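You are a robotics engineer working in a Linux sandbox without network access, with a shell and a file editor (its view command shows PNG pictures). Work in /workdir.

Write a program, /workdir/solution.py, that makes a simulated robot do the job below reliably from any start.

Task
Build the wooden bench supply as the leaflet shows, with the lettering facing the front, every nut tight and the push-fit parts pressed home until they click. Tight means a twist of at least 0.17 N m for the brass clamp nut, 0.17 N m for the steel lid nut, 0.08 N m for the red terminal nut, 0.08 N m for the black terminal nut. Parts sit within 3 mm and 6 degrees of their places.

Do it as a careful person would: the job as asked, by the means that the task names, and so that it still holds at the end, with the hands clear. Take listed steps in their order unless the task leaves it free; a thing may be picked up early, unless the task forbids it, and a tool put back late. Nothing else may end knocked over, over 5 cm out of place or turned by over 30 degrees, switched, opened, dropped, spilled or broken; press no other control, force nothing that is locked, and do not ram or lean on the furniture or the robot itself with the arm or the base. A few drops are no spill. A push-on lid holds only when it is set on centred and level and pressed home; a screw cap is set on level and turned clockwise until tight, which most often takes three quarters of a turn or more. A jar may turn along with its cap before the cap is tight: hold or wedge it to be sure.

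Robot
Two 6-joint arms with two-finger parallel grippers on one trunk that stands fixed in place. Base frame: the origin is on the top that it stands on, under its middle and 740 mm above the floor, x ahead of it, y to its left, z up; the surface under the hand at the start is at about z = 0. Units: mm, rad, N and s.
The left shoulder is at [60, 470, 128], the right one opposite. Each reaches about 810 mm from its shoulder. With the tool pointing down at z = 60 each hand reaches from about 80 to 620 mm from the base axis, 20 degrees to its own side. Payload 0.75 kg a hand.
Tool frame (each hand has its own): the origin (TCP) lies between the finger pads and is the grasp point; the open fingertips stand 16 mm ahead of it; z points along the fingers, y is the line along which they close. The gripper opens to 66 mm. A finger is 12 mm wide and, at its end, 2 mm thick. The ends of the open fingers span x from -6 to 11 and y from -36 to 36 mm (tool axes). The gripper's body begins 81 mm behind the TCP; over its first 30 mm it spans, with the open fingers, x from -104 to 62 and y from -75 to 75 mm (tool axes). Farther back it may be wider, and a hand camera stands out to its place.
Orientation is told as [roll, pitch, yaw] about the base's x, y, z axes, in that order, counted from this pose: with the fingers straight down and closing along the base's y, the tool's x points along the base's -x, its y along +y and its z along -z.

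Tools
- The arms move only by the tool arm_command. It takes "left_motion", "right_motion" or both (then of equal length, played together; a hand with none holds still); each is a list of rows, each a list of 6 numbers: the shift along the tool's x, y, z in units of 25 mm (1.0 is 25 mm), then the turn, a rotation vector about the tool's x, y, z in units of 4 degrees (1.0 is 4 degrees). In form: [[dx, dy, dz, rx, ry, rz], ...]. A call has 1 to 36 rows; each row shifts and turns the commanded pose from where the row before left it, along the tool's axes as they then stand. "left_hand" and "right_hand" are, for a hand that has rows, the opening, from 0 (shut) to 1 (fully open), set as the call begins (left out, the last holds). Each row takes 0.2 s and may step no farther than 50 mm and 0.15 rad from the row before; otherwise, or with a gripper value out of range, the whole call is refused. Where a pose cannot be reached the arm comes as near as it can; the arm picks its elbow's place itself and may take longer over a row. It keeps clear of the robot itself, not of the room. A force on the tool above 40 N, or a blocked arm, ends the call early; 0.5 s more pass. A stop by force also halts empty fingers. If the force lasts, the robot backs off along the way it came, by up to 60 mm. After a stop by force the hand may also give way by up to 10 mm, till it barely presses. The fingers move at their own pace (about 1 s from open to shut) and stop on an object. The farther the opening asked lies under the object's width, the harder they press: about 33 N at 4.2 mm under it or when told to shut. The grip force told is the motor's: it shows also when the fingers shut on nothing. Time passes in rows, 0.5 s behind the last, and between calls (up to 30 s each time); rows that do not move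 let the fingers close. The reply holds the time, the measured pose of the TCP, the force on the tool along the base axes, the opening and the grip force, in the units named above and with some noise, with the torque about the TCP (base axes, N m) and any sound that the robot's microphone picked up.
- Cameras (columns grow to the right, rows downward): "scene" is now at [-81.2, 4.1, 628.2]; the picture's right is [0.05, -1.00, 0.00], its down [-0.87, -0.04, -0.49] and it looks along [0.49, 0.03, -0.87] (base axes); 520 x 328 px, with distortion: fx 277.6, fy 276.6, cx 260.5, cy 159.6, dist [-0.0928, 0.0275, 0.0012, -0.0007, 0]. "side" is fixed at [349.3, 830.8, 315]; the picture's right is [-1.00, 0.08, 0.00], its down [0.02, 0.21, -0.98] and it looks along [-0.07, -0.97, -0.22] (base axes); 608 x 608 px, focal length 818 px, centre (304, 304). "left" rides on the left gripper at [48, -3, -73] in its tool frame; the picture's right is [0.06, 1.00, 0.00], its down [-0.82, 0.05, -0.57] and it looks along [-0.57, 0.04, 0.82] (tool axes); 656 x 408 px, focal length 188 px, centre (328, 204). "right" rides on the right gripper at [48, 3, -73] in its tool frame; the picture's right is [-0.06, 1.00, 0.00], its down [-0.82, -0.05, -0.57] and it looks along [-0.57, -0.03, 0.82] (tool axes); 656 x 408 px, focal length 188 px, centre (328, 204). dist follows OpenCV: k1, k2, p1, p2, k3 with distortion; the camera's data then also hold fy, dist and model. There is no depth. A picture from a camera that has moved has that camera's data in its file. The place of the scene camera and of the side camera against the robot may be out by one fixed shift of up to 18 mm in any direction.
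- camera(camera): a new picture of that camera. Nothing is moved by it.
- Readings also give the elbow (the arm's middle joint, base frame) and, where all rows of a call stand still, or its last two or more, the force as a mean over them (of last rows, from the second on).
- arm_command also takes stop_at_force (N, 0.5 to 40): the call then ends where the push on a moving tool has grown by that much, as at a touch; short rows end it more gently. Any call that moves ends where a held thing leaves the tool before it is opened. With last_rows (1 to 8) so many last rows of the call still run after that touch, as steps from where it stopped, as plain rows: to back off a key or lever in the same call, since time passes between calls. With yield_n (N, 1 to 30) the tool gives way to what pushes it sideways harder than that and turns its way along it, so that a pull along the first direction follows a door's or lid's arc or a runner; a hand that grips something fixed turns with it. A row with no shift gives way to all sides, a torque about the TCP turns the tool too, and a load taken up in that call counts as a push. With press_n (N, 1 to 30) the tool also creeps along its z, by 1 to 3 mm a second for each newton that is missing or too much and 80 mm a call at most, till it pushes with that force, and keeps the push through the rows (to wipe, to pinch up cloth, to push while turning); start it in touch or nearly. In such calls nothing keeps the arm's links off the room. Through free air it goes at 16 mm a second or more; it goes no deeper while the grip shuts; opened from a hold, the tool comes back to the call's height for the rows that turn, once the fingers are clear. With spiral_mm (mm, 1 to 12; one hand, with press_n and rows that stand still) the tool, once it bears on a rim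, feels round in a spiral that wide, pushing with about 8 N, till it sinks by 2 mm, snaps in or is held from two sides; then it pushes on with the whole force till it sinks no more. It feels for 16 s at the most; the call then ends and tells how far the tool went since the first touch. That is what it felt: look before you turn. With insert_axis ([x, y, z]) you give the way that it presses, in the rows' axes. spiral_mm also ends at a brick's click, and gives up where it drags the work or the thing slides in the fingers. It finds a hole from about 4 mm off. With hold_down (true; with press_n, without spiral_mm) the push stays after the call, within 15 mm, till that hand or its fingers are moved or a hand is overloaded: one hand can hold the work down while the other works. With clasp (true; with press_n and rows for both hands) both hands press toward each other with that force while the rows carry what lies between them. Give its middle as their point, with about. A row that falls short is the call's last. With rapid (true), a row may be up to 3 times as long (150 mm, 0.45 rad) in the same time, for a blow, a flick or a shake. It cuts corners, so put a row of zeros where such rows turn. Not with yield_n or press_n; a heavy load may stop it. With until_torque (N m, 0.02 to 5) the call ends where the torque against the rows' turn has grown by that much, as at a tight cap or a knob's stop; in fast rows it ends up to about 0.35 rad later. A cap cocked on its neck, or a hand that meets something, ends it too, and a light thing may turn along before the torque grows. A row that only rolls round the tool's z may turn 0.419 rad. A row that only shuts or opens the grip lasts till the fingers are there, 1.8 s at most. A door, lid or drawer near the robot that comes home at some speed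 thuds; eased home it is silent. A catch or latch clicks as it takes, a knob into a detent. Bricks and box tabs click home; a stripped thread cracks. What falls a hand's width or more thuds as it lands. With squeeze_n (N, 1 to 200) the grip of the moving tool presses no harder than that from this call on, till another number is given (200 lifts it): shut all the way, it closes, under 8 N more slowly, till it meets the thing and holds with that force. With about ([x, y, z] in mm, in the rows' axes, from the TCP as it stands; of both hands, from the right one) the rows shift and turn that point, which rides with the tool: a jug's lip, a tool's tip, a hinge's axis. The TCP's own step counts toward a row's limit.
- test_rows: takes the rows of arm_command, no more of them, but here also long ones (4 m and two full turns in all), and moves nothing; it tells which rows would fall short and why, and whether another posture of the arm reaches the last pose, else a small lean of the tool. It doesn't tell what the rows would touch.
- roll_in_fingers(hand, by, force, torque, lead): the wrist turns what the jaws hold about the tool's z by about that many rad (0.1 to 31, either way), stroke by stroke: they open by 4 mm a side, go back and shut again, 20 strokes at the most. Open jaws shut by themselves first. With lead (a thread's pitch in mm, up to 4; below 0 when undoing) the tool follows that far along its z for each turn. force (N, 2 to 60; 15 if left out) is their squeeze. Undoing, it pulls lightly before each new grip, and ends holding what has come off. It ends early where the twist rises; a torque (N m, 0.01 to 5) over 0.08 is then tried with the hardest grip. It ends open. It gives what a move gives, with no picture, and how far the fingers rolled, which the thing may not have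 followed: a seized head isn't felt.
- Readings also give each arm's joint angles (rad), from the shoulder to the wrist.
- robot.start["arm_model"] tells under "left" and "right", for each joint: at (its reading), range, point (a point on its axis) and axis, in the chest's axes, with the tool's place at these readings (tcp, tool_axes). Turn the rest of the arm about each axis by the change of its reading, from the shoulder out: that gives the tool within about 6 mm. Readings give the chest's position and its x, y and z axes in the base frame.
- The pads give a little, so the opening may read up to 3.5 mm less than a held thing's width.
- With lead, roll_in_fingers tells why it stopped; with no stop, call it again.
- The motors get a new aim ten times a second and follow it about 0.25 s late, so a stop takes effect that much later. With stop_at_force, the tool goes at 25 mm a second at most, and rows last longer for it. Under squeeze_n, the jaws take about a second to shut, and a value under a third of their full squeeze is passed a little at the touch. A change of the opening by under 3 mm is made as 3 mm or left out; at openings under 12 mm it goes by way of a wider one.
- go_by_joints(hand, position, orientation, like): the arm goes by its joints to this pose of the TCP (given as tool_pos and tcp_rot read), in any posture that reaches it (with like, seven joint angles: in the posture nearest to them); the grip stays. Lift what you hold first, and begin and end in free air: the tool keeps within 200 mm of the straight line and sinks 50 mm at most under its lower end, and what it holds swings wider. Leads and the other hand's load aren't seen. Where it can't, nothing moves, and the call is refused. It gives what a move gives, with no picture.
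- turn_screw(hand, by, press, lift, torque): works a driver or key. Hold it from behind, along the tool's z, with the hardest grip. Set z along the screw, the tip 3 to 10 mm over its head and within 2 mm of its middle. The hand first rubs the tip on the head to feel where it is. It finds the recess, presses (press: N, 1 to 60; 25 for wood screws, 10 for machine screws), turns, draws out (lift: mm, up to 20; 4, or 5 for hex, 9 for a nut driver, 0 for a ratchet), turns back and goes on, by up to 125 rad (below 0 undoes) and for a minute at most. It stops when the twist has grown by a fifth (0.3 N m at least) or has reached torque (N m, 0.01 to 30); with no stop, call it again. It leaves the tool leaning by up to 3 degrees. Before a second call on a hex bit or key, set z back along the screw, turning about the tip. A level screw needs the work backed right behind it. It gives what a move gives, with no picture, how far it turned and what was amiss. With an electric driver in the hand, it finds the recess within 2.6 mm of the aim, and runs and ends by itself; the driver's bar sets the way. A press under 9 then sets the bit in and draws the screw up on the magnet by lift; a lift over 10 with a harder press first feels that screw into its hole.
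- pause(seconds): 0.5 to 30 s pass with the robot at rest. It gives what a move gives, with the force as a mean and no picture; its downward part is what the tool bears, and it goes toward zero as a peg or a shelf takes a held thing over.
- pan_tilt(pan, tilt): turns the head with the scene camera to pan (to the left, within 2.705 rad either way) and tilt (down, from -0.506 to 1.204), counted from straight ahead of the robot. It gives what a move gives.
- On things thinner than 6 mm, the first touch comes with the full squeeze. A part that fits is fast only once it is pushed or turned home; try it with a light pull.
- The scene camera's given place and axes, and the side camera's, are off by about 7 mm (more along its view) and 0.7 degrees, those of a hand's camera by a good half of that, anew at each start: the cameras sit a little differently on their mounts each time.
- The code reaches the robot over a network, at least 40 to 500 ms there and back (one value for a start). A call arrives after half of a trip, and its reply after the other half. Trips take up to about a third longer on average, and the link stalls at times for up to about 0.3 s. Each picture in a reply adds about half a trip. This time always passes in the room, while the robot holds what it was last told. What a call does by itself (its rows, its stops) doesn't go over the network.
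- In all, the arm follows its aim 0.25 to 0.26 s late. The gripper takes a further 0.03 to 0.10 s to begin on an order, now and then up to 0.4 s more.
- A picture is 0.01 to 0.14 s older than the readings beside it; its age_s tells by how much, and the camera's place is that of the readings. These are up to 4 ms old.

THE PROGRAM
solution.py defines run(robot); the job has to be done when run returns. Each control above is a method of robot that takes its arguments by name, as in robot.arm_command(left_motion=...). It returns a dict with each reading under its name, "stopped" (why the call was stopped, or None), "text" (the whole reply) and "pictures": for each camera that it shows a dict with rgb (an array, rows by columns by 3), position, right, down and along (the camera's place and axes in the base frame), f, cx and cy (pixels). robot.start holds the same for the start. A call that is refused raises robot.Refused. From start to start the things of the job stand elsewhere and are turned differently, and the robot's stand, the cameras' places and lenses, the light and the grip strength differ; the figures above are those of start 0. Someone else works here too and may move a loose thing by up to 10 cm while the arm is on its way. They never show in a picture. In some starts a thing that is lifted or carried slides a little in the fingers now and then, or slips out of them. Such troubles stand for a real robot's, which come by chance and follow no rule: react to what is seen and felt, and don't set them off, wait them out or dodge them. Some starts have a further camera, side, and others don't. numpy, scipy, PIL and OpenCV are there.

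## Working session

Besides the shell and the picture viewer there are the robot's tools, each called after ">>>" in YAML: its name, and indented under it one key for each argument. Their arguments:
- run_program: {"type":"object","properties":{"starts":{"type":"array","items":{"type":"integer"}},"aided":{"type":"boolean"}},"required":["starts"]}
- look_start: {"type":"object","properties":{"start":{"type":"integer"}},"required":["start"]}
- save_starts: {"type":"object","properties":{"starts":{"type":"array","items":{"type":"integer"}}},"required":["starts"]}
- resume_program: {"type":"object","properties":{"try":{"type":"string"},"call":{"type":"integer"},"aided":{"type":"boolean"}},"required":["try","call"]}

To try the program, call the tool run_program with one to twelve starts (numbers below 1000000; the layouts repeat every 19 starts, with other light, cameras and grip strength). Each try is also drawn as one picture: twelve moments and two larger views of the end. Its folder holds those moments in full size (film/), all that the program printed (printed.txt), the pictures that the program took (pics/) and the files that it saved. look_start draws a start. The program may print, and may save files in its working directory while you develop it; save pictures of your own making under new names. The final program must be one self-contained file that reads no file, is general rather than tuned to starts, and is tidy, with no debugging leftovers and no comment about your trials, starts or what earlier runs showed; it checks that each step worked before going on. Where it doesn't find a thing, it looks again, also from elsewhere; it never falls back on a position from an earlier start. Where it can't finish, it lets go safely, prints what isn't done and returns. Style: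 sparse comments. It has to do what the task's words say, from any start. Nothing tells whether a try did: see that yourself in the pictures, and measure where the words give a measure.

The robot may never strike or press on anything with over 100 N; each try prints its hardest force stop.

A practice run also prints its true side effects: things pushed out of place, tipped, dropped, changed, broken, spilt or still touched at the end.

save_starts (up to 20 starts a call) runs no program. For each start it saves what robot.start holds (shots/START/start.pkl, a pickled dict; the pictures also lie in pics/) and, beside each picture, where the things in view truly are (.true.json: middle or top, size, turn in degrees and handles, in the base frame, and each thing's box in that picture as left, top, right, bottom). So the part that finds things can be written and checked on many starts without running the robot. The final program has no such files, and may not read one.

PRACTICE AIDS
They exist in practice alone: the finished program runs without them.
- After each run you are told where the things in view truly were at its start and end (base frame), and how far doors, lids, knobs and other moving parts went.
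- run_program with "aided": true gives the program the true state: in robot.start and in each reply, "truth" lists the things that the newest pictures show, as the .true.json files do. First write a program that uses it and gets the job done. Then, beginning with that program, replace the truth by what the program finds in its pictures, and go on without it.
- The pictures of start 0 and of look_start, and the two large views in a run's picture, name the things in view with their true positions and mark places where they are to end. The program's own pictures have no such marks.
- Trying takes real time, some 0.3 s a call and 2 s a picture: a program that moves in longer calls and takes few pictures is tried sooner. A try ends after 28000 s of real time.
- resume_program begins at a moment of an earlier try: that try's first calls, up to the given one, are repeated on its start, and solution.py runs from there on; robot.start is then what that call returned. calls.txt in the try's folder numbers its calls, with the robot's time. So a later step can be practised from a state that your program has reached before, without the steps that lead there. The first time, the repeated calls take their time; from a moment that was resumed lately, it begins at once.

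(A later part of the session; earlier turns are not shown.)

>>> run_program:
  starts: [152,154,155,156,157,159,161,162,163,164,166,167]
  aided: true

```text
start 152: the program ran to its end; ended at 2430 s after 1482 calls; force stops 0; side effects: none; picture: runs/041_start152/film.png
truly, at the start (base frame, mm): plywood supply case middle [278.0, -5.0, 46.0], turned -94.0 degrees; ring transformer middle [138.0, 317.0, 15.0], turned -79.0 degrees; steel clamp disc middle [223.0, 221.0, 18.0], turned -90.0 degrees; green regulator board middle [450.0, 2.0, 17.0], turned 12.0 degrees; cream front panel middle [433.0, 193.0, 36.0], turned -90.0 degrees; black back panel middle [478.0, 193.0, 36.0], turned -90.0 degrees; plywood supply lid middle [360.0, -185.0, 17.0], turned -91.0 degrees; brass clamp nut middle [314.0, 103.0, 8.0], turned -92.0 degrees; blue smoothing capacitor middle [403.0, 278.0, 11.0], turned 75.0 degrees; finned heat sink middle [303.0, 274.0, 9.0], turned -49.0 degrees; steel lid nut middle [459.0, 71.0, 8.0], turned -81.0 degrees; steel lid nut middle [416.0, -30.0, 8.0], turned -125.0 degrees; black panel voltmeter middle [363.0, -355.0, 12.0], turned -114.0 degrees; red rocker switch middle [273.0, -322.0, 8.0], turned 151.0 degrees; blue charging outlet middle [154.0, -74.0, 8.0], turned -159.0 degrees; white voltage knob middle [150.0, -363.0, 9.0], turned 122.0 degrees
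truly, at the end (base frame, mm): plywood supply case middle [275.0, -3.0, 46.0], turned -94.0 degrees; ring transformer middle [317.0, -6.0, 28.0], turned -84.0 degrees; steel clamp disc middle [316.0, -5.0, 45.0], turned -100.0 degrees; green regulator board middle [238.0, 0.0, 28.0], turned -94.0 degrees; cream front panel middle [196.0, 3.0, 42.0], turned -94.0 degrees; black back panel middle [353.0, -9.0, 42.0], turned -94.0 degrees; plywood supply lid middle [274.0, -3.0, 89.0], turned -94.0 degrees; brass clamp nut middle [316.0, -6.0, 55.0], turned 91.0 degrees; blue smoothing capacitor middle [240.0, 22.0, 35.0], turned -93.0 degrees; finned heat sink middle [237.0, -24.0, 35.0], turned -94.0 degrees; steel lid nut middle [340.0, 46.0, 86.0], turned 25.0 degrees; steel lid nut middle [332.0, -61.0, 86.0], turned 45.0 degrees; black panel voltmeter middle [264.0, 33.0, 76.0], turned -94.0 degrees; red rocker switch middle [258.0, -46.0, 78.0], turned -94.0 degrees; blue charging outlet middle [261.0, -11.0, 77.0], turned -94.0 degrees; white voltage knob middle [212.0, -43.0, 89.0], turned 147.0 degrees
end 4336 s #1482 []

start 154: the program ran to its end; ended at 2808 s after 1751 calls; force stops 0; side effects: none; picture: runs/041_start154/film.png
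truly, at the start (base frame, mm): plywood supply case middle [335.0, -59.0, 46.0], turned -89.0 degrees; ring transformer middle [138.0, -23.0, 15.0], turned -125.0 degrees; steel clamp disc middle [273.0, 171.0, 18.0], turned -90.0 degrees; green regulator board middle [379.0, 262.0, 8.0], turned 98.0 degrees; cream front panel middle [483.0, 143.0, 36.0], turned -90.0 degrees; black back panel middle [528.0, 143.0, 36.0], turned -90.0 degrees; plywood supply lid middle [439.0, -287.0, 17.0], turned 134.0 degrees; brass clamp nut middle [321.0, 53.0, 8.0], turned -92.0 degrees; blue smoothing capacitor middle [220.0, 227.0, 11.0], turned 53.0 degrees; finned heat sink middle [416.0, 58.0, 9.0], turned 179.0 degrees; steel lid nut middle [469.0, -116.0, 8.0], turned 95.0 degrees; steel lid nut middle [494.0, -26.0, 8.0], turned 37.0 degrees; black panel voltmeter middle [138.0, -154.0, 12.0], turned 170.0 degrees; red rocker switch middle [84.0, -257.0, 8.0], turned 71.0 degrees; blue charging outlet middle [155.0, -213.0, 8.0], turned -60.0 degrees; white voltage knob middle [525.0, -109.0, 9.0], turned -29.0 degrees
truly, at the end (base frame, mm): plywood supply case middle [325.0, -94.0, 46.0], turned -93.0 degrees; ring transformer middle [368.0, -97.0, 28.0], turned -144.0 degrees; steel clamp disc middle [368.0, -97.0, 45.0], turned 50.0 degrees; green regulator board middle [290.0, -92.0, 28.0], turned -93.0 degrees; cream front panel middle [246.0, -90.0, 42.0], turned -93.0 degrees; black back panel middle [404.0, -99.0, 42.0], turned -93.0 degrees; plywood supply lid middle [325.0, -95.0, 89.0], turned -93.0 degrees; brass clamp nut middle [367.0, -97.0, 55.0], turned -69.0 degrees; blue smoothing capacitor middle [291.0, -70.0, 35.0], turned -93.0 degrees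; finned heat sink middle [288.0, -116.0, 35.0], turned -93.0 degrees; steel lid nut middle [384.0, -152.0, 86.0], turned -130.0 degrees; steel lid nut middle [390.0, -44.0, 86.0], turned 30.0 degrees; black panel voltmeter middle [315.0, -59.0, 76.0], turned -93.0 degrees; red rocker switch middle [311.0, -138.0, 78.0], turned -92.0 degrees; blue charging outlet middle [312.0, -103.0, 77.0], turned -93.0 degrees; white voltage knob middle [265.0, -136.0, 89.0], turned -18.0 degrees
end 4606 s #1751 []

start 155: the program ran to its end; ended at 3173 s after 1756 calls; force stops 0; side effects: none; picture: runs/041_start155/film.png
truly, at the start (base frame, mm): plywood supply case middle [335.0, 50.0, 46.0], turned -85.0 degrees; ring transformer middle [188.0, 87.0, 15.0], turned -100.0 degrees; steel clamp disc middle [277.0, 308.0, 18.0], turned -92.0 degrees; green regulator board middle [177.0, 235.0, 8.0], turned -12.0 degrees; cream front panel middle [486.0, 273.0, 36.0], turned -92.0 degrees; black back panel middle [531.0, 272.0, 36.0], turned -92.0 degrees; plywood supply lid middle [399.0, -144.0, 17.0], turned -91.0 degrees; brass clamp nut middle [297.0, 169.0, 8.0], turned -73.0 degrees; blue smoothing capacitor middle [443.0, 207.0, 15.0], turned -26.0 degrees; finned heat sink middle [208.0, 170.0, 9.0], turned -89.0 degrees; steel lid nut middle [463.0, 124.0, 8.0], turned -54.0 degrees; steel lid nut middle [485.0, 0.0, 8.0], turned -89.0 degrees; black panel voltmeter middle [269.0, -382.0, 12.0], turned 164.0 degrees; red rocker switch middle [246.0, -128.0, 8.0], turned -122.0 degrees; blue charging outlet middle [264.0, -264.0, 8.0], turned -74.0 degrees; white voltage knob middle [362.0, -305.0, 9.0], turned 52.0 degrees
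truly, at the end (base frame, mm): plywood supply case middle [328.0, 20.0, 46.0], turned -81.0 degrees; ring transformer middle [371.0, 26.0, 28.0], turned -123.0 degrees; steel clamp disc middle [369.0, 26.0, 45.0], turned -124.0 degrees; green regulator board middle [293.0, 14.0, 28.0], turned -81.0 degrees; cream front panel middle [250.0, 8.0, 42.0], turned -81.0 degrees; black back panel middle [406.0, 31.0, 42.0], turned 99.0 degrees; plywood supply lid middle [328.0, 20.0, 89.0], turned -81.0 degrees; brass clamp nut middle [370.0, 26.0, 55.0], turned 72.0 degrees; blue smoothing capacitor middle [290.0, 36.0, 35.0], turned -81.0 degrees; finned heat sink middle [297.0, -9.0, 35.0], turned -81.0 degrees; steel lid nut middle [398.0, -25.0, 86.0], turned -39.0 degrees; steel lid nut middle [381.0, 82.0, 86.0], turned -24.0 degrees; black panel voltmeter middle [311.0, 53.0, 76.0], turned -81.0 degrees; red rocker switch middle [323.0, -26.0, 78.0], turned -81.0 degrees; blue charging outlet middle [318.0, 10.0, 77.0], turned 98.0 degrees; white voltage knob middle [278.0, -33.0, 89.0], turned 90.0 degrees
end 4717 s #1756 []

start 156: the program ran to its end; ended at 2564 s after 1628 calls; force stops 0; side effects: none; picture: runs/041_start156/film.png
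truly, at the start (base frame, mm): plywood supply case middle [331.0, -64.0, 46.0], turned -92.0 degrees; ring transformer middle [151.0, -17.0, 15.0], turned -96.0 degrees; steel clamp disc middle [273.0, 171.0, 18.0], turned -90.0 degrees; green regulator board middle [486.0, -106.0, 18.0], turned 67.0 degrees; cream front panel middle [483.0, 143.0, 36.0], turned -90.0 degrees; black back panel middle [528.0, 143.0, 36.0], turned -90.0 degrees; plywood supply lid middle [440.0, -276.0, 17.0], turned -179.0 degrees; brass clamp nut middle [385.0, 55.0, 8.0], turned -99.0 degrees; blue smoothing capacitor middle [180.0, 191.0, 11.0], turned 143.0 degrees; finned heat sink middle [266.0, 250.0, 9.0], turned 165.0 degrees; steel lid nut middle [480.0, 5.0, 8.0], turned -13.0 degrees; steel lid nut middle [462.0, -134.0, 8.0], turned -162.0 degrees; black panel voltmeter middle [93.0, -309.0, 12.0], turned 26.0 degrees; red rocker switch middle [227.0, -468.0, 8.0], turned -69.0 degrees; blue charging outlet middle [197.0, -162.0, 8.0], turned -141.0 degrees; white voltage knob middle [186.0, -228.0, 9.0], turned 73.0 degrees
truly, at the end (base frame, mm): plywood supply case middle [313.0, -79.0, 46.0], turned -90.0 degrees; ring transformer middle [356.0, -80.0, 28.0], turned -112.0 degrees; steel clamp disc middle [355.0, -79.0, 45.0], turned -126.0 degrees; green regulator board middle [277.0, -78.0, 28.0], turned -90.0 degrees; cream front panel middle [234.0, -78.0, 42.0], turned -91.0 degrees; black back panel middle [392.0, -80.0, 42.0], turned -90.0 degrees; plywood supply lid middle [313.0, -81.0, 89.0], turned -90.0 degrees; brass clamp nut middle [355.0, -79.0, 55.0], turned -12.0 degrees; blue smoothing capacitor middle [277.0, -56.0, 35.0], turned -93.0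 degrees; finned heat sink middle [277.0, -102.0, 35.0], turned -91.0 degrees; steel lid nut middle [376.0, -26.0, 86.0], turned 31.0 degrees; steel lid nut middle [375.0, -134.0, 86.0], turned -24.0 degrees; black panel voltmeter middle [301.0, -45.0, 76.0], turned -90.0 degrees; red rocker switch middle [301.0, -125.0, 78.0], turned -90.0 degrees; blue charging outlet middle [301.0, -89.0, 77.0], turned -90.0 degrees; white voltage knob middle [255.0, -125.0, 89.0], turned 72.0 degrees
end 4177 s #1628 []

start 157: the program ran to its end; ended at 2738 s after 1686 calls; force stops 1, the hardest at 40 N; side effects: none; picture: runs/041_start157/film.png
truly, at the start (base frame, mm): plywood supply case middle [266.0, -36.0, 46.0], turned -88.0 degrees; ring transformer middle [121.0, 316.0, 15.0], turned -114.0 degrees; steel clamp disc middle [235.0, 213.0, 18.0], turned -91.0 degrees; green regulator board middle [125.0, 198.0, 8.0], turned -2.0 degrees; cream front panel middle [445.0, 181.0, 36.0], turned -91.0 degrees; black back panel middle [490.0, 180.0, 36.0], turned -91.0 degrees; plywood supply lid middle [396.0, -236.0, 17.0], turned -91.0 degrees; brass clamp nut middle [345.0, 82.0, 8.0], turned -170.0 degrees; blue smoothing capacitor middle [483.0, -25.0, 11.0], turned -45.0 degrees; finned heat sink middle [387.0, 287.0, 9.0], turned 76.0 degrees; steel lid nut middle [458.0, 61.0, 8.0], turned 24.0 degrees; steel lid nut middle [434.0, -91.0, 8.0], turned 120.0 degrees; black panel voltmeter middle [161.0, -356.0, 12.0], turned 1.0 degrees; red rocker switch middle [132.0, -79.0, 8.0], turned -154.0 degrees; blue charging outlet middle [256.0, -358.0, 8.0], turned 1.0 degrees; white voltage knob middle [426.0, 15.0, 9.0], turned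 -158.0 degrees
truly, at the end (base frame, mm): plywood supply case middle [261.0, -22.0, 46.0], turned -91.0 degrees; ring transformer middle [303.0, -21.0, 28.0], turned 140.0 degrees; steel clamp disc middle [303.0, -23.0, 45.0], turned -94.0 degrees; green regulator board middle [226.0, -22.0, 28.0], turned -91.0 degrees; cream front panel middle [182.0, -21.0, 42.0], turned -91.0 degrees; black back panel middle [340.0, -22.0, 42.0], turned -91.0 degrees; plywood supply lid middle [261.0, -21.0, 89.0], turned -90.0 degrees; brass clamp nut middle [303.0, -22.0, 55.0], turned 10.0 degrees; blue smoothing capacitor middle [229.0, -2.0, 40.0], turned 39.0 degrees; finned heat sink middle [226.0, -46.0, 35.0], turned -91.0 degrees; steel lid nut middle [323.0, -76.0, 86.0], turned 38.0 degrees; steel lid nut middle [324.0, 32.0, 86.0], turned -76.0 degrees; black panel voltmeter middle [249.0, 15.0, 76.0], turned -90.0 degrees; red rocker switch middle [249.0, -65.0, 78.0], turned -90.0 degrees; blue charging outlet middle [249.0, -29.0, 77.0], turned 90.0 degrees; white voltage knob middle [203.0, -65.0, 89.0], turned -173.0 degrees
#1514 red nut Overtime 
end 5122 s #1686 ['red nut']

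start 159: the program ran to its end; ended at 2547 s after 1611 calls; force stops 0; side effects: none; picture: runs/041_start159/film.png
truly, at the start (base frame, mm): plywood supply case middle [301.0, -66.0, 46.0], turned -89.0 degrees; ring transformer middle [153.0, 69.0, 15.0], turned -88.0 degrees; steel clamp disc middle [245.0, 185.0, 18.0], turned -87.0 degrees; green regulator board middle [130.0, 174.0, 8.0], turned -130.0 degrees; cream front panel middle [456.0, 170.0, 36.0], turned -87.0 degrees; black back panel middle [501.0, 173.0, 36.0], turned -87.0 degrees; plywood supply lid middle [396.0, -333.0, 17.0], turned -88.0 degrees; brass clamp nut middle [238.0, 64.0, 8.0], turned 22.0 degrees; blue smoothing capacitor middle [191.0, 267.0, 11.0], turned -45.0 degrees; finned heat sink middle [259.0, 234.0, 9.0], turned 3.0 degrees; steel lid nut middle [384.0, 40.0, 8.0], turned 89.0 degrees; steel lid nut middle [375.0, -204.0, 8.0], turned -78.0 degrees; black panel voltmeter middle [227.0, -265.0, 12.0], turned 16.0 degrees; red rocker switch middle [305.0, -218.0, 8.0], turned -47.0 degrees; blue charging outlet middle [115.0, -353.0, 8.0], turned 114.0 degrees; white voltage knob middle [54.0, -68.0, 9.0], turned -142.0 degrees
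truly, at the end (base frame, mm): plywood supply case middle [298.0, -70.0, 46.0], turned -90.0 degrees; ring transformer middle [340.0, -70.0, 28.0], turned -102.0 degrees; steel clamp disc middle [340.0, -70.0, 45.0], turned -97.0 degrees; green regulator board middle [262.0, -69.0, 28.0], turned -90.0 degrees; cream front panel middle [219.0, -70.0, 42.0], turned -90.0 degrees; black back panel middle [377.0, -70.0, 42.0], turned -90.0 degrees; plywood supply lid middle [297.0, -71.0, 89.0], turned -90.0 degrees; brass clamp nut middle [340.0, -70.0, 55.0], turned 146.0 degrees; blue smoothing capacitor middle [262.0, -47.0, 35.0], turned -91.0 degrees; finned heat sink middle [261.0, -93.0, 35.0], turned -90.0 degrees; steel lid nut middle [360.0, -16.0, 86.0], turned -100.0 degrees; steel lid nut middle [360.0, -124.0, 86.0], turned 39.0 degrees; black panel voltmeter middle [285.0, -35.0, 76.0], turned -90.0 degrees; red rocker switch middle [285.0, -115.0, 78.0], turned -90.0 degrees; blue charging outlet middle [285.0, -79.0, 77.0], turned -90.0 degrees; white voltage knob middle [239.0, -115.0, 89.0], turned -38.0 degrees
end 4299 s #1611 []

start 161: the program ran to its end; ended at 2471 s after 1391 calls; force stops 0; side effects: none; picture: runs/041_start161/film.png
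truly, at the start (base frame, mm): plywood supply case middle [207.0, -68.0, 46.0], turned -84.0 degrees; ring transformer middle [103.0, 79.0, 15.0], turned -63.0 degrees; steel clamp disc middle [179.0, 214.0, 18.0], turned -89.0 degrees; green regulator board middle [123.0, 252.0, 8.0], turned -113.0 degrees; cream front panel middle [390.0, 191.0, 36.0], turned -89.0 degrees; black back panel middle [435.0, 192.0, 36.0], turned -89.0 degrees; plywood supply lid middle [372.0, -276.0, 17.0], turned -177.0 degrees; brass clamp nut middle [205.0, 73.0, 8.0], turned -174.0 degrees; blue smoothing capacitor middle [448.0, 38.0, 11.0], turned 92.0 degrees; finned heat sink middle [349.0, 39.0, 9.0], turned -113.0 degrees; steel lid nut middle [420.0, -48.0, 8.0], turned -125.0 degrees; steel lid nut middle [407.0, -108.0, 8.0], turned -73.0 degrees; black panel voltmeter middle [195.0, -245.0, 12.0], turned -142.0 degrees; red rocker switch middle [331.0, -127.0, 8.0], turned 117.0 degrees; blue charging outlet middle [257.0, -336.0, 8.0], turned -112.0 degrees; white voltage knob middle [56.0, -216.0, 9.0], turned -131.0 degrees
truly, at the end (base frame, mm): plywood supply case middle [207.0, -74.0, 46.0], turned -87.0 degrees; ring transformer middle [249.0, -72.0, 28.0], turned -90.0 degrees; steel clamp disc middle [249.0, -72.0, 45.0], turned -108.0 degrees; green regulator board middle [171.0, -76.0, 28.0], turned -87.0 degrees; cream front panel middle [128.0, -79.0, 42.0], turned -87.0 degrees; black back panel middle [286.0, -69.0, 42.0], turned -87.0 degrees; plywood supply lid middle [207.0, -74.0, 89.0], turned -86.0 degrees; brass clamp nut middle [249.0, -71.0, 55.0], turned -50.0 degrees; blue smoothing capacitor middle [170.0, -54.0, 35.0], turned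 -86.0 degrees; finned heat sink middle [173.0, -100.0, 35.0], turned -87.0 degrees; steel lid nut middle [266.0, -16.0, 86.0], turned 21.0 degrees; steel lid nut middle [272.0, -124.0, 86.0], turned 52.0 degrees; black panel voltmeter middle [193.0, -39.0, 76.0], turned -86.0 degrees; red rocker switch middle [198.0, -119.0, 78.0], turned -86.0 degrees; blue charging outlet middle [196.0, -83.0, 77.0], turned 94.0 degrees; white voltage knob middle [152.0, -122.0, 89.0], turned -142.0 degrees
end 4453 s #1391 []

start 162: the program ran to its end; ended at 2594 s after 1596 calls; force stops 0; side effects: none; picture: runs/041_start162/film.png
truly, at the start (base frame, mm): plywood supply case middle [295.0, -56.0, 46.0], turned -97.0 degrees; ring transformer middle [230.0, 90.0, 15.0], turned -85.0 degrees; steel clamp disc middle [273.0, 171.0, 18.0], turned -90.0 degrees; green regulator board middle [599.0, 181.0, 8.0], turned 110.0 degrees; cream front panel middle [483.0, 143.0, 36.0], turned -90.0 degrees; black back panel middle [528.0, 143.0, 36.0], turned -90.0 degrees; plywood supply lid middle [411.0, -385.0, 17.0], turned 13.0 degrees; brass clamp nut middle [446.0, 18.0, 8.0], turned -82.0 degrees; blue smoothing capacitor middle [196.0, 233.0, 11.0], turned -38.0 degrees; finned heat sink middle [482.0, 251.0, 9.0], turned -35.0 degrees; steel lid nut middle [507.0, 34.0, 8.0], turned 66.0 degrees; steel lid nut middle [453.0, -214.0, 8.0], turned -163.0 degrees; black panel voltmeter middle [512.0, -94.0, 12.0], turned -14.0 degrees; red rocker switch middle [179.0, -315.0, 8.0], turned -7.0 degrees; blue charging outlet middle [343.0, -232.0, 8.0], turned 48.0 degrees; white voltage knob middle [284.0, -210.0, 9.0], turned -128.0 degrees
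truly, at the end (base frame, mm): plywood supply case middle [301.0, -65.0, 46.0], turned -95.0 degrees; ring transformer middle [343.0, -68.0, 28.0], turned -83.0 degrees; steel clamp disc middle [342.0, -68.0, 45.0], turned -102.0 degrees; green regulator board middle [265.0, -62.0, 28.0], turned -95.0 degrees; cream front panel middle [222.0, -58.0, 42.0], turned -95.0 degrees; black back panel middle [380.0, -71.0, 42.0], turned -94.0 degrees; plywood supply lid middle [300.0, -64.0, 89.0], turned -94.0 degrees; brass clamp nut middle [343.0, -68.0, 55.0], turned -69.0 degrees; blue smoothing capacitor middle [266.0, -40.0, 35.0], turned -94.0 degrees; finned heat sink middle [263.0, -85.0, 35.0], turned -95.0 degrees; steel lid nut middle [367.0, -16.0, 86.0], turned -43.0 degrees; steel lid nut middle [358.0, -123.0, 86.0], turned -39.0 degrees; black panel voltmeter middle [291.0, -27.0, 76.0], turned -95.0 degrees; red rocker switch middle [285.0, -107.0, 78.0], turned -94.0 degrees; blue charging outlet middle [288.0, -71.0, 77.0], turned 86.0 degrees; white voltage knob middle [239.0, -104.0, 89.0], turned -117.0 degrees
end 4218 s #1596 []

start 163: the program ran to its end; ended at 2552 s after 1515 calls; force stops 0; side effects: none; picture: runs/041_start163/film.png
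truly, at the start (base frame, mm): plywood supply case middle [194.0, -85.0, 46.0], turned -70.0 degrees; ring transformer middle [214.0, 277.0, 15.0], turned -62.0 degrees; steel clamp disc middle [173.0, 171.0, 18.0], turned -90.0 degrees; green regulator board middle [494.0, 175.0, 8.0], turned 64.0 degrees; cream front panel middle [383.0, 143.0, 36.0], turned -90.0 degrees; black back panel middle [428.0, 143.0, 36.0], turned -90.0 degrees; plywood supply lid middle [360.0, -334.0, 17.0], turned 16.0 degrees; brass clamp nut middle [227.0, 51.0, 8.0], turned 148.0 degrees; blue smoothing capacitor middle [441.0, -68.0, 11.0], turned 109.0 degrees; finned heat sink middle [78.0, 146.0, 9.0], turned -33.0 degrees; steel lid nut middle [382.0, 0.0, 8.0], turned 33.0 degrees; steel lid nut middle [363.0, -127.0, 8.0], turned 24.0 degrees; black panel voltmeter middle [430.0, -5.0, 12.0], turned 88.0 degrees; red rocker switch middle [353.0, -191.0, 8.0], turned -40.0 degrees; blue charging outlet middle [109.0, -218.0, 8.0], turned -141.0 degrees; white voltage knob middle [330.0, 17.0, 9.0], turned -4.0 degrees
truly, at the end (base frame, mm): plywood supply case middle [193.0, -87.0, 46.0], turned -70.0 degrees; ring transformer middle [231.0, -73.0, 28.0], turned -87.0 degrees; steel clamp disc middle [232.0, -72.0, 45.0], turned -80.0 degrees; green regulator board middle [159.0, -99.0, 28.0], turned -69.0 degrees; cream front panel middle [119.0, -115.0, 42.0], turned -70.0 degrees; black back panel middle [267.0, -59.0, 42.0], turned -70.0 degrees; plywood supply lid middle [192.0, -88.0, 89.0], turned -69.0 degrees; brass clamp nut middle [232.0, -72.0, 55.0], turned 73.0 degrees; blue smoothing capacitor middle [151.0, -79.0, 35.0], turned -69.0 degrees; finned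 heat sink middle [167.0, -122.0, 35.0], turned -70.0 degrees; steel lid nut middle [270.0, -116.0, 86.0], turned 160.0 degrees; steel lid nut middle [232.0, -15.0, 86.0], turned -163.0 degrees; black panel voltmeter middle [168.0, -59.0, 76.0], turned -70.0 degrees; red rocker switch middle [196.0, -134.0, 78.0], turned -70.0 degrees; blue charging outlet middle [184.0, -100.0, 77.0], turned -69.0 degrees; white voltage knob middle [153.0, -150.0, 89.0], turned 16.0 degrees
end 4347 s #1515 []

start 164: the program ran to its end; ended at 2686 s after 1601 calls; force stops 45, the hardest at 56 N; side effects: ws lid is still touched; ws usb is still touched; picture: runs/041_start164/film.png
truly, at the start (base frame, mm): plywood supply case middle [355.0, 52.0, 46.0], turned -95.0 degrees; ring transformer middle [215.0, 128.0, 15.0], turned -78.0 degrees; steel clamp disc middle [272.0, 311.0, 18.0], turned -90.0 degrees; green regulator board middle [175.0, 240.0, 8.0], turned 118.0 degrees; cream front panel middle [482.0, 282.0, 36.0], turned -90.0 degrees; black back panel middle [527.0, 282.0, 36.0], turned -90.0 degrees; plywood supply lid middle [397.0, -172.0, 17.0], turned -86.0 degrees; brass clamp nut middle [286.0, 176.0, 8.0], turned -108.0 degrees; blue smoothing capacitor middle [622.0, 215.0, 11.0], turned 120.0 degrees; finned heat sink middle [593.0, 279.0, 9.0], turned 32.0 degrees; steel lid nut middle [487.0, 88.0, 8.0], turned -67.0 degrees; steel lid nut middle [514.0, -16.0, 8.0], turned 62.0 degrees; black panel voltmeter middle [123.0, -283.0, 12.0], turned 179.0 degrees; red rocker switch middle [480.0, -307.0, 8.0], turned -128.0 degrees; blue charging outlet middle [327.0, -294.0, 8.0], turned 77.0 degrees; white voltage knob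 middle [81.0, -128.0, 9.0], turned 51.0 degrees
truly, at the end (base frame, mm): plywood supply case middle [159.0, 160.0, 46.0], turned -152.0 degrees; ring transformer middle [179.0, 123.0, 28.0], turned -142.0 degrees; steel clamp disc middle [179.0, 123.0, 45.0], turned 166.0 degrees; green regulator board middle [142.0, 192.0, 28.0], turned -152.0 degrees; cream front panel middle [122.0, 230.0, 42.0], turned -152.0 degrees; black back panel middle [196.0, 91.0, 42.0], turned 28.0 degrees; plywood supply lid middle [160.0, 161.0, 89.0], turned -152.0 degrees; brass clamp nut middle [178.0, 123.0, 55.0], turned -9.0 degrees; blue smoothing capacitor middle [161.0, 203.0, 35.0], turned -150.0 degrees; finned heat sink middle [120.0, 181.0, 35.0], turned -153.0 degrees; steel lid nut middle [404.0, -283.0, 8.0], turned 102.0 degrees; steel lid nut middle [236.0, 131.0, 85.0], turned -105.0 degrees; black panel voltmeter middle [123.0, -283.0, 12.0], turned 179.0 degrees; red rocker switch middle [480.0, -307.0, 8.0], turned -128.0 degrees; blue charging outlet middle [167.0, 229.0, 100.0], turned -179.0 degrees; white voltage knob middle [81.0, -128.0, 9.0], turned 51.0 degrees
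#1476 lid nut Trouble 
#1589 outlet Trouble 
cannot go on the outlet did not get down to the table

start 166: the program ran to its end; ended at 2910 s after 1711 calls; force stops 0; side effects: none; picture: runs/041_start166/film.png
truly, at the start (base frame, mm): plywood supply case middle [319.0, -47.0, 46.0], turned -89.0 degrees; ring transformer middle [92.0, 65.0, 15.0], turned 101.0 degrees; steel clamp disc middle [278.0, 173.0, 18.0], turned -88.0 degrees; green regulator board middle [366.0, 157.0, 24.0], turned 171.0 degrees; cream front panel middle [489.0, 153.0, 36.0], turned -88.0 degrees; black back panel middle [534.0, 155.0, 36.0], turned -88.0 degrees; plywood supply lid middle [415.0, -243.0, 17.0], turned 95.0 degrees; brass clamp nut middle [320.0, 57.0, 8.0], turned -89.0 degrees; blue smoothing capacitor middle [331.0, 247.0, 11.0], turned 72.0 degrees; finned heat sink middle [507.0, -22.0, 9.0], turned 131.0 degrees; steel lid nut middle [447.0, -23.0, 8.0], turned -66.0 degrees; steel lid nut middle [496.0, -111.0, 8.0], turned 19.0 degrees; black panel voltmeter middle [444.0, -387.0, 12.0], turned 152.0 degrees; red rocker switch middle [177.0, -116.0, 8.0], turned 163.0 degrees; blue charging outlet middle [257.0, -192.0, 8.0], turned -30.0 degrees; white voltage knob middle [220.0, -431.0, 9.0], turned -85.0 degrees
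truly, at the end (base frame, mm): plywood supply case middle [296.0, -31.0, 46.0], turned -93.0 degrees; ring transformer middle [338.0, -33.0, 28.0], turned 84.0 degrees; steel clamp disc middle [338.0, -34.0, 45.0], turned -96.0 degrees; green regulator board middle [260.0, -29.0, 28.0], turned -93.0 degrees; cream front panel middle [217.0, -27.0, 42.0], turned -93.0 degrees; black back panel middle [375.0, -35.0, 42.0], turned -93.0 degrees; plywood supply lid middle [297.0, -31.0, 89.0], turned -93.0 degrees; brass clamp nut middle [338.0, -33.0, 55.0], turned -90.0 degrees; blue smoothing capacitor middle [261.0, -7.0, 35.0], turned -94.0 degrees; finned heat sink middle [259.0, -53.0, 35.0], turned -94.0 degrees; steel lid nut middle [355.0, -88.0, 86.0], turned 74.0 degrees; steel lid nut middle [361.0, 20.0, 86.0], turned -128.0 degrees; black panel voltmeter middle [286.0, 6.0, 76.0], turned -92.0 degrees; red rocker switch middle [282.0, -74.0, 78.0], turned -93.0 degrees; blue charging outlet middle [284.0, -38.0, 77.0], turned -92.0 degrees; white voltage knob middle [236.0, -72.0, 89.0], turned -30.0 degrees
end 5095 s #1711 []

start 167: the program ran to its end; ended at 2804 s after 1598 calls; force stops 0; side effects: none; picture: runs/041_start167/film.png
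truly, at the start (base frame, mm): plywood supply case middle [312.0, 49.0, 46.0], turned -96.0 degrees; ring transformer middle [168.0, 66.0, 15.0], turned -78.0 degrees; steel clamp disc middle [289.0, 277.0, 18.0], turned -87.0 degrees; green regulator board middle [292.0, 350.0, 8.0], turned -21.0 degrees; cream front panel middle [500.0, 259.0, 36.0], turned -87.0 degrees; black back panel middle [545.0, 261.0, 36.0], turned -87.0 degrees; plywood supply lid middle [473.0, -217.0, 17.0], turned -92.0 degrees; brass clamp nut middle [348.0, 161.0, 8.0], turned -90.0 degrees; blue smoothing capacitor middle [386.0, 356.0, 11.0], turned 0.0 degrees; finned heat sink middle [184.0, 217.0, 9.0], turned 138.0 degrees; steel lid nut middle [452.0, 107.0, 8.0], turned 39.0 degrees; steel lid nut middle [442.0, -104.0, 8.0], turned 21.0 degrees; black panel voltmeter middle [233.0, -336.0, 12.0], turned 21.0 degrees; red rocker switch middle [299.0, -223.0, 8.0], turned -180.0 degrees; blue charging outlet middle [173.0, -14.0, 8.0], turned 120.0 degrees; white voltage knob middle [332.0, -146.0, 9.0], turned 87.0 degrees
truly, at the end (base frame, mm): plywood supply case middle [309.0, 50.0, 46.0], turned -96.0 degrees; ring transformer middle [352.0, 45.0, 28.0], turned -75.0 degrees; steel clamp disc middle [351.0, 45.0, 45.0], turned -103.0 degrees; green regulator board middle [273.0, 53.0, 28.0], turned -96.0 degrees; cream front panel middle [231.0, 59.0, 42.0], turned -96.0 degrees; black back panel middle [388.0, 41.0, 42.0], turned -96.0 degrees; plywood supply lid middle [309.0, 49.0, 89.0], turned -96.0 degrees; brass clamp nut middle [351.0, 45.0, 55.0], turned 85.0 degrees; blue smoothing capacitor middle [276.0, 75.0, 35.0], turned -94.0 degrees; finned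 heat sink middle [270.0, 30.0, 35.0], turned -97.0 degrees; steel lid nut middle [365.0, -10.0, 86.0], turned 71.0 degrees; steel lid nut middle [377.0, 97.0, 86.0], turned -90.0 degrees; black panel voltmeter middle [301.0, 86.0, 76.0], turned -96.0 degrees; red rocker switch middle [293.0, 6.0, 78.0], turned -96.0 degrees; blue charging outlet middle [297.0, 42.0, 77.0], turned -96.0 degrees; white voltage knob middle [247.0, 11.0, 89.0], turned 111.0 degrees
end 4540 s #1598 []
```

```bash
cd /workdir && for s in 152 154 155 156 157 159 161 162 163 164 166 167; do echo "== $s"; grep TROUBLE runs/041_start$s/sum.txt; done; ls runs/041_start152
```

```text
== 152
== 154
== 155
== 156
== 157
#1292 red nut TROUBLE the red nut slipped out of the fingers
#1301 red nut TROUBLE the red nut is not on its seat
#1362 red nut TROUBLE the red nut slipped out of the fingers
#1370 red nut TROUBLE the red nut is not on its seat
== 159
#1013 outlet TROUBLE the right arm was stopped on its way
== 161
== 162
== 163
#332 board TROUBLE the board did not come between the fingers
#487 capacitor TROUBLE no grip was found for the capacitor
== 164
#200 disc TROUBLE the disc slipped out of the fingers
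#815 back panel TROUBLE the left arm cannot reach [418.  21. 114.]
#828 back panel TROUBLE the left arm cannot reach [418.  21. 126.]
#1311 lid nut TROUBLE the lid nut slipped out of the fingers
#1331 lid nut TROUBLE the case was not seen where it had been
#1350 lid nut TROUBLE the right arm was stopped on its way
#1390 lid nut TROUBLE the case was not seen where it had been
#1408 lid nut TROUBLE the case was not seen where it had been
#1455 lid nut TROUBLE the case was not seen where it had been
#1473 lid nut TROUBLE the case was not seen where it had been
#1515 outlet TROUBLE the outlet did not get down to the table
#1527 outlet TROUBLE the outlet did not get down to the table
#1551 outlet TROUBLE the outlet did not get down to the table
#1563 outlet TROUBLE the outlet did not get down to the table
#1587 outlet TROUBLE the outlet did not get down to the table
== 166
== 167
#1540 knob TROUBLE the knob did not come between the fingers
calls.txt
ck_done0.pkl
ck_done1.pkl
ck_done10.pkl
ck_done11.pkl
ck_done12.pkl
ck_done13.pkl
ck_done14.pkl
ck_done15.pkl
ck_done16.pkl
ck_done2.pkl
ck_done3.pkl
ck_done4.pkl
ck_done5.pkl
ck_done6.pkl
ck_done7.pkl
ck_done8.pkl
ck_done9.pkl
ck_held0.pkl
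ck_held1.pkl
ck_held10.pkl
ck_held11.pkl
ck_held12.pkl
ck_held13.pkl
ck_held14.pkl
ck_held15.pkl
ck_held16.pkl
ck_held2.pkl
ck_held3.pkl
ck_held4.pkl
ck_held5.pkl
ck_held6.pkl
ck_held7.pkl
ck_held8.pkl
ck_held9.pkl
ck_prep.pkl
film
film.png
k
log.txt
notes.txt
o
pics
printed.txt
rec.pkl
said.txt
solution.py
sum.txt
```

```bash
cd /workdir && for s in 152 154 157 164; do echo "== $s"; cat runs/041_start$s/sum.txt | cut -c1-150; done; cat nt.sh tq6.py tq7.py
```

```text
== 152
#142 transformer  true -0 0 -0 yaw - tilt 0 72s
#185 disc  true -1 -0 -0 yaw - tilt 0 111s probe2
#305 brass nut  true -0 0 -0 yaw - tilt 0 313s stroke8
#345 board  true -0 -0 1 yaw -1 tilt 2 91s
#392 heat sink snap true -0 -1 -0 yaw -1 tilt 0 84s
#513 capacitor snap true 1 -1 -0 yaw 1 tilt 0 394s probe9
#577 back panel  true -1 0 -0 yaw 0 tilt 0 h60 203s press1
#639 front panel  true 1 -0 -0 yaw 0 tilt 0 h60 164s press1
#676 lid  true 1 -1 0 yaw 0 tilt 0 52s
#821 lid nut  true 1 -1 0 yaw - tilt 0 537s stroke9
#1004 lid nut  true 1 -0 0 yaw - tilt 0 610s stroke9
#1086 outlet snap true 1 -1 1 yaw 0 tilt 0 148s fetch3 put_down2
#1122 voltmeter snap true 1 -1 1 yaw 0 tilt 0 87s
#1182 switch snap true 1 -1 0 yaw 0 tilt 0 133s fetch2 put_down1
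#1319 red nut   506s stroke8
#1445 black nut   479s stroke8
#1478 knob snap true 0 -2 1 yaw - tilt 0 63s
== 154
#168 transformer  true -0 1 -0 yaw - tilt 0 95s probe2
#212 disc  true 1 -0 -0 yaw - tilt 0 123s
#506 brass nut  true -0 0 -0 yaw - tilt 0 588s fetch2 put_down1 stroke18
#600 board  true 0 0 -1 yaw 0 tilt 0 210s probe2 press2
#663 heat sink snap true 0 -0 -0 yaw 0 tilt 0 131s probe2
#720 capacitor snap true 0 0 -0 yaw 1 tilt 0 112s probe2
#800 back panel  true 0 0 -0 yaw 0 tilt 0 h60 284s press1
#873 front panel  true -0 -0 -0 yaw 0 tilt 0 h60 209s probe2 press1
#909 lid  true 0 -1 0 yaw 0 tilt 0 86s
#1117 lid nut  true -0 0 0 yaw - tilt 0 590s fetch2 put_down1 probe2 stroke8
#1242 lid nut  true -0 -0 0 yaw - tilt 0 409s stroke6
#1306 outlet snap true 2 -1 1 yaw 0 tilt 0 118s fetch2 put_down1
#1337 voltmeter snap true 1 -1 1 yaw 0 tilt 0 74s
#1424 switch snap true 1 -1 0 yaw 1 tilt 0 143s fetch3 put_down2
#1574 red nut   525s fetch2 find1 stroke8
#1713 black nut   552s stroke8
#1747 knob snap true 1 0 1 yaw - tilt 0 60s
== 157
#141 transformer  true -1 0 -0 yaw - tilt 0 79s
#177 disc  true 0 0 -0 yaw - tilt 0 114s
#310 brass nut  true -1 0 -0 yaw - tilt 0 377s stroke8
#349 board  true -0 -0 0 yaw 0 tilt 1 67s
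#401 heat sink snap true -0 0 -0 yaw -1 tilt 0 98s
#516 capacitor  true 2 2 5 yaw 129 tilt 180 262s fetch2 find1 press2
#603 back panel  true -1 0 -0 yaw 0 tilt 0 h60 257s probe3 press1
#681 front panel  true -1 -0 -0 yaw 0 tilt 1 h60 295s probe2 press1
#731 lid  true -1 0 0 yaw 0 tilt 0 157s probe2
#877 lid nut  true 0 1 0 yaw - tilt 0 556s probe2 stroke6
#1040 lid nut  true -0 1 0 yaw - tilt 0 490s fetch4 put_down2 stroke6
#1099 outlet snap true 0 0 1 yaw -179 tilt 0 90s fetch2 put_down1
#1139 voltmeter snap true -1 -1 1 yaw 0 tilt 0 106s
#1217 switch snap true -1 0 0 yaw 0 tilt 0 133s fetch3 put_down2
#1292 red nut TROUBLE the red nut slipped out of the fingers
#1301 red nut TROUBLE the red nut is not on its seat
#1362 red nut TROUBLE the red nut slipped out of the fingers
#1370 red nut TROUBLE the red nut is not on its seat
#1649 black nut   558s fetch4 probe19 stroke11 find2
#1682 knob snap true 0 1 1 yaw - tilt 0 85s
== 164
#169 transformer  true -1 0 -0 yaw - tilt 0 108s press1
#200 disc TROUBLE the disc slipped out of the fingers
#264 disc  true -0 -0 -0 yaw - tilt 0 163s fetch2 find1
#437 brass nut  true 0 -0 -0 yaw - tilt 0 449s probe5 stroke8
#498 board  true -0 0 0 yaw 0 tilt 1 104s
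#609 heat sink snap true -1 0 -0 yaw 0 tilt 0 256s probe5
#750 capacitor snap true -0 -0 -0 yaw 2 tilt 0 439s fetch3 put_down1 probe7
#815 back panel TROUBLE the left arm cannot reach [418.  21. 114.]
#828 back panel TROUBLE the left arm cannot reach [418.  21. 126.]
#906 back panel  true -1 1 0 yaw -179 tilt 0 h60 399s fetch2 probe4 put_down1 press1
#984 front panel  true -0 1 0 yaw 0 tilt 0 h60 213s probe2 press1
#1022 lid  true -1 1 0 yaw 0 tilt 0 51s
#1185 lid nut  true 1 1 0 yaw - tilt 0 541s fetch2 put_down1 probe2 stroke7
#1311 lid nut TROUBLE the lid nut slipped out of the fingers
#1331 lid nut TROUBLE the case was not seen where it had been
#1350 lid nut TROUBLE the right arm was stopped on its way
#1390 lid nut TROUBLE the case was not seen where it had been
#1408 lid nut TROUBLE the case was not seen where it had been
#1455 lid nut TROUBLE the case was not seen where it had been
#1473 lid nut TROUBLE the case was not seen where it had been
#1515 outlet TROUBLE the outlet did not get down to the table
#1527 outlet TROUBLE the outlet did not get down to the table
#1551 outlet TROUBLE the outlet did not get down to the table
#1563 outlet TROUBLE the outlet did not get down to the table
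#1587 outlet TROUBLE the outlet did not get down to the table
#!/bin/bash
# nt.sh run from to [filter-out]
awk -v a=$2 -v b=$3 '{if (match($0,/^#[0-9]+/)) n=substr($0,2,RLENGTH-1)+0; if(n>=a&&n<=b) print}' /workdir/runs/*$1/notes.txt | grep -v "${4:-^ck}" | sed 's/  */ /g; s/\[ /[/g; s/-0\. /0 /g; s/\. / /g; s/\.\]/]/g' | cut -c1-120
import re,glob,sys,numpy as np
for d in sorted(glob.glob('runs/%s*'%sys.argv[1])):
    L=open(d+'/notes.txt').read().split('\n');out=[];cur=[];h=None;tr=None;last=None
    for l in L:
        m=re.search(r'nut at (\S+) (.*)',l)
        if m: cur.append('|h%s'%m.group(1));last=None;continue
        m=re.search(r'roll (\S+) lag \S+ tw (\S+) \[(.*?)\] \[(.*?)\] (\S+)(.*)',l)
        if m:
            r,tw=float(m.group(1)),float(m.group(2));p=np.array(m.group(3).split(),float);g=float(m.group(5))
            if last and abs(r-last[0])<.2 or tw>.17 or 'torque' in m.group(6): cur.append('%d%s%s'%(round(tw*100),'' if not last or np.linalg.norm(p[:2]-last[1][:2])<.8 else '~%.0f'%np.linalg.norm(p[:2]-last[1][:2]),'' if not last or last[2]-g<.4 else 'G')+('L' if not last or abs(r-last[0])>.3 else ''))
            last=(r,p,g);continue
        m=re.search(r'case moved \[(.*?)\]',l)
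        if m and cur and abs(float(m.group(1).split()[2]))>2.5: cur.append('C%d'%float(m.group(1).split()[2]))
        if 'TROUBLE' in l and cur: cur.append('T!')
        if l.startswith('== '):
            if 'nut' in l:
                s=' '.join(cur);s=re.sub(r'(\|h\S+ )+(\|h\S+ )',r'\2',s);print(d[-3:],l.split()[2][:3],s[-int(sys.argv[2]):])
            cur=[]
    if cur: print(d[-3:],'...',' '.join(cur)[-int(sys.argv[2]):])
import re,glob,sys,numpy as np
free,tight=[],[]
for d in sorted(glob.glob('runs/%s*'%sys.argv[1])):
    last=None;n=0
    for l in open(d+'/notes.txt'):
        m=re.search(r'roll (\S+) lag (\S+) tw (\S+) \[(.*?)\] \[(.*?)\] (\S+)(.*)',l)
        if m: last=(float(m.group(1)),np.linalg.norm(np.array(m.group(4).split(),float)[:2]))
        if 'nut at' in l and last:
            (free if last[0]>2.6 else tight).append(last[1]);last=None
for a in(free,tight): print(len(a),np.percentile(a,[50,75,90,95,99,100]).round(1))
```

View /workdir/runs/041_start152/film.png

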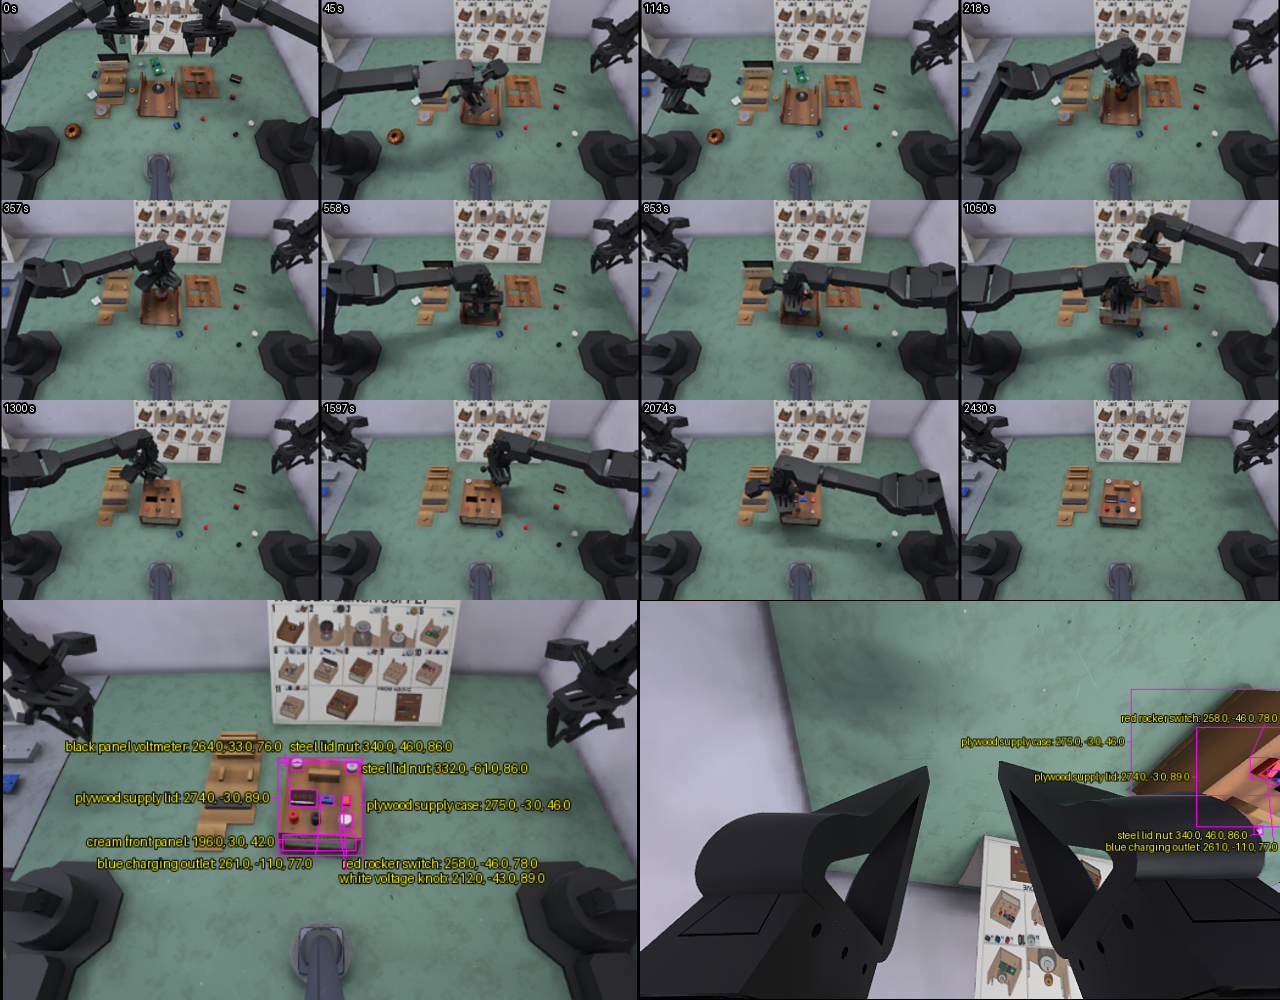

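```bash
cd /workdir && python3 tq6.py 041 110
```

```text
152 bra |h1.9 33~1L |h1.5 28L 35
152 lid |h2.9 -23L |h2.4 14L |h2.4 -14L 30~1 6~1 |h2.3 31
152 lid |h0.4 21L 15 4 29~2L 14~1 |h-0.5 31L 21 |h-0.7 19L 24 17 3G |h-0.9 22L 34 33 28 |h-0.4 27L 23 18
152 red |h0.8 22L 24 26 29 |h0.5 33L
152 bla |h0.4 22L 26 37 |h-0.1 32L
154 bra .6 37L |h0.7 19L 18 5G 17~1 23~5GL |h2.1 32L 35~1 |h1.8 22L 17 6G 16 23~5GL |h0.5 38L |h0.4 24L 17 14 -1 22 38
154 lid |h0.4 20L 12 4G 23~3L 10~1 |h-0.3 18~2L 13 11 20L 8~1 11 0G 21 24 29 |h-0.1 29L 28 22 |h-0.4 34L
154 lid |h-0.1 37L |h-0.5 35
154 red |h0.8 35~1L |h0.9 29L
154 bla |h0.4 30~2L |h0.2 19L 17 8G
155 bra |h2.0 22L 27 29 40 |h1.5 17 29 32
155 lid |h2.0 33~1L |h1.3 32L 34
155 lid |h1.7 27L 21 |h0.9 33L
155 red |h1.9 9 9 |h1.0 18 18 20 22 28 |h-0.0 35L
155 bla |h0.4 18L 23 20 32 |h0.2 34L
156 bra |h0.9 29L 37 |h0.2 27 36
156 lid |h-0.1 22~2L |h-0.5 11~1 17~1 |h-0.5 4 20 30 28 26 26 |h-0.7 26L 36
156 lid |h1.4 26L 30 34 |h1.1 4 21 33
156 red |h0.7 21L 23 25 34 |h0.2 19 32
156 bla |h1.5 7 5 |h0.1 19L 21 19 22 35 |h-0.3 8G 15 30
157 bra |h1.4 19L 21 24 31 27 16 |h1.1 19 34
157 lid |h2.4 11 7 |h2.1 7 10 10 12 10 |h1.7 10 10 |h0.4 12 6 27~1L 25 31 |h1.0 21L 25 27
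157 lid |h2.3 11 11 11 10 |h1.7 22L 27 29 41 |h1.1 25L 14~1
157 bla |h2.8 T! T! |h1.4 T! T! |h0.3 20~1L 21 20 32 |h-0.1 30
159 bra |h0.8 24L 25 31 28 27 22 |h-0.0 40L
159 lid GL |h-0.5 23L 30 28 13~1 |h-0.1 21L 21 30~3GL |h-0.6 25L 31 27 25 |h-0.7 29L 30 24 |h-0.4 25L 29 |h-1.4 26L 26
159 lid |h1.0 24L 21 26 29 33 30 31 30 |h0.4 26L 23 11 11~1 9 29 39
159 red |h2.7 6 5 |h0.4 26~3L |h-0.3 13~1 17~1 |h-0.5 25
159 bla |h0.5 27L 22 |h-0.4 20L 13
161 bra |h0.7 13 10 28 34 |h-0.1 20L 19 2 24 11 38
161 lid |h1.9 9 9 |h1.0 29L 33 |h0.6 27L 21
161 lid |h2.1 18GL 25 28 30 |h1.2 0G 15 |h1.2 33L |h1.1 19L 19 0G |h1.3 31L |h1.3 22L 11~1 7
161 red |h1.7 9 10 |h1.1 22 21 18 25 |h0.7 32L
161 bla |h1.3 8 10 |h0.7 13 19 20 24 33 |h-0.2 22L 20 4G
162 bra |h2.1 5 8 |h1.2 21L 18 18 24 26 37 |h0.4 36L
162 lid |h0.8 35~1L |h0.5 31 34
162 lid |h1.2 20L 18 12 33~2L |h0.7 32L
162 red |h1.2 18L 25 20 13 |h0.3 23L 28
162 bla |h0.6 41~1L |h-0.5 26L 26 19
163 bra |h2.2 15 13 9 8 9 |h0.8 22 25 36 |h0.6 25 34
163 lid |h1.8 6 11 |h-0.5 25L 21 25 33 |h-0.6 40L
163 lid |h1.4 10 7 |h0.8 11 12 11 |h-0.3 7 9 |h-1.0 9 15 13 21 20 18 29 |h-1.2 6 8 24 27 32
163 red |h0.9 28L |h-0.3 20L 17 23 34
163 bla |h2.2 11 16 10 |h0.6 9 10 |h0.3 39L |h-0.4 30L
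164 bra |h2.0 38~2L |h1.3 28L 10~1
164 lid |h2.4 8 8 |h1.2 34L |h0.9 31L 15~1
164 ... |h3.3 C5 C-6 C7 T! C11 T! C-6 C-40 T! T! T! T! T! T! C-13 T! T! T! T!
166 bra |h0.7 18L 26 27 35 |h0.1 5G 24 30 38
166 lid |h1.0 24L 23 21 16 8 |h0.6 17 27 |h0.7 10 26 35
166 lid |h2.3 19 23 22 15 8 |h2.0 20L 11 10 7 17 27 27 |h2.1 27L 24 22 15 |h2.0 30L 13~1
166 red |h0.7 25L 23 28 |h0.4 28L
166 bla |h0.5 22L 23 20 25 19 |h-0.1 35L
167 bra |h2.0 22~1GL 22 30 30 28 40 |h1.1 22L 18 3~1G 13
167 lid |h1.2 20L 12 17 28 37 |h1.7 23L 17 -1 8~1
167 lid |h2.2 7 9 8 9 |h1.9 12 12 11 13 11 7 16 16 29 |h1.1 26L 31
167 red |h0.8 35L |h0.1 26L
167 bla |h1.0 20L 23 17 |h-0.1 17 31
```

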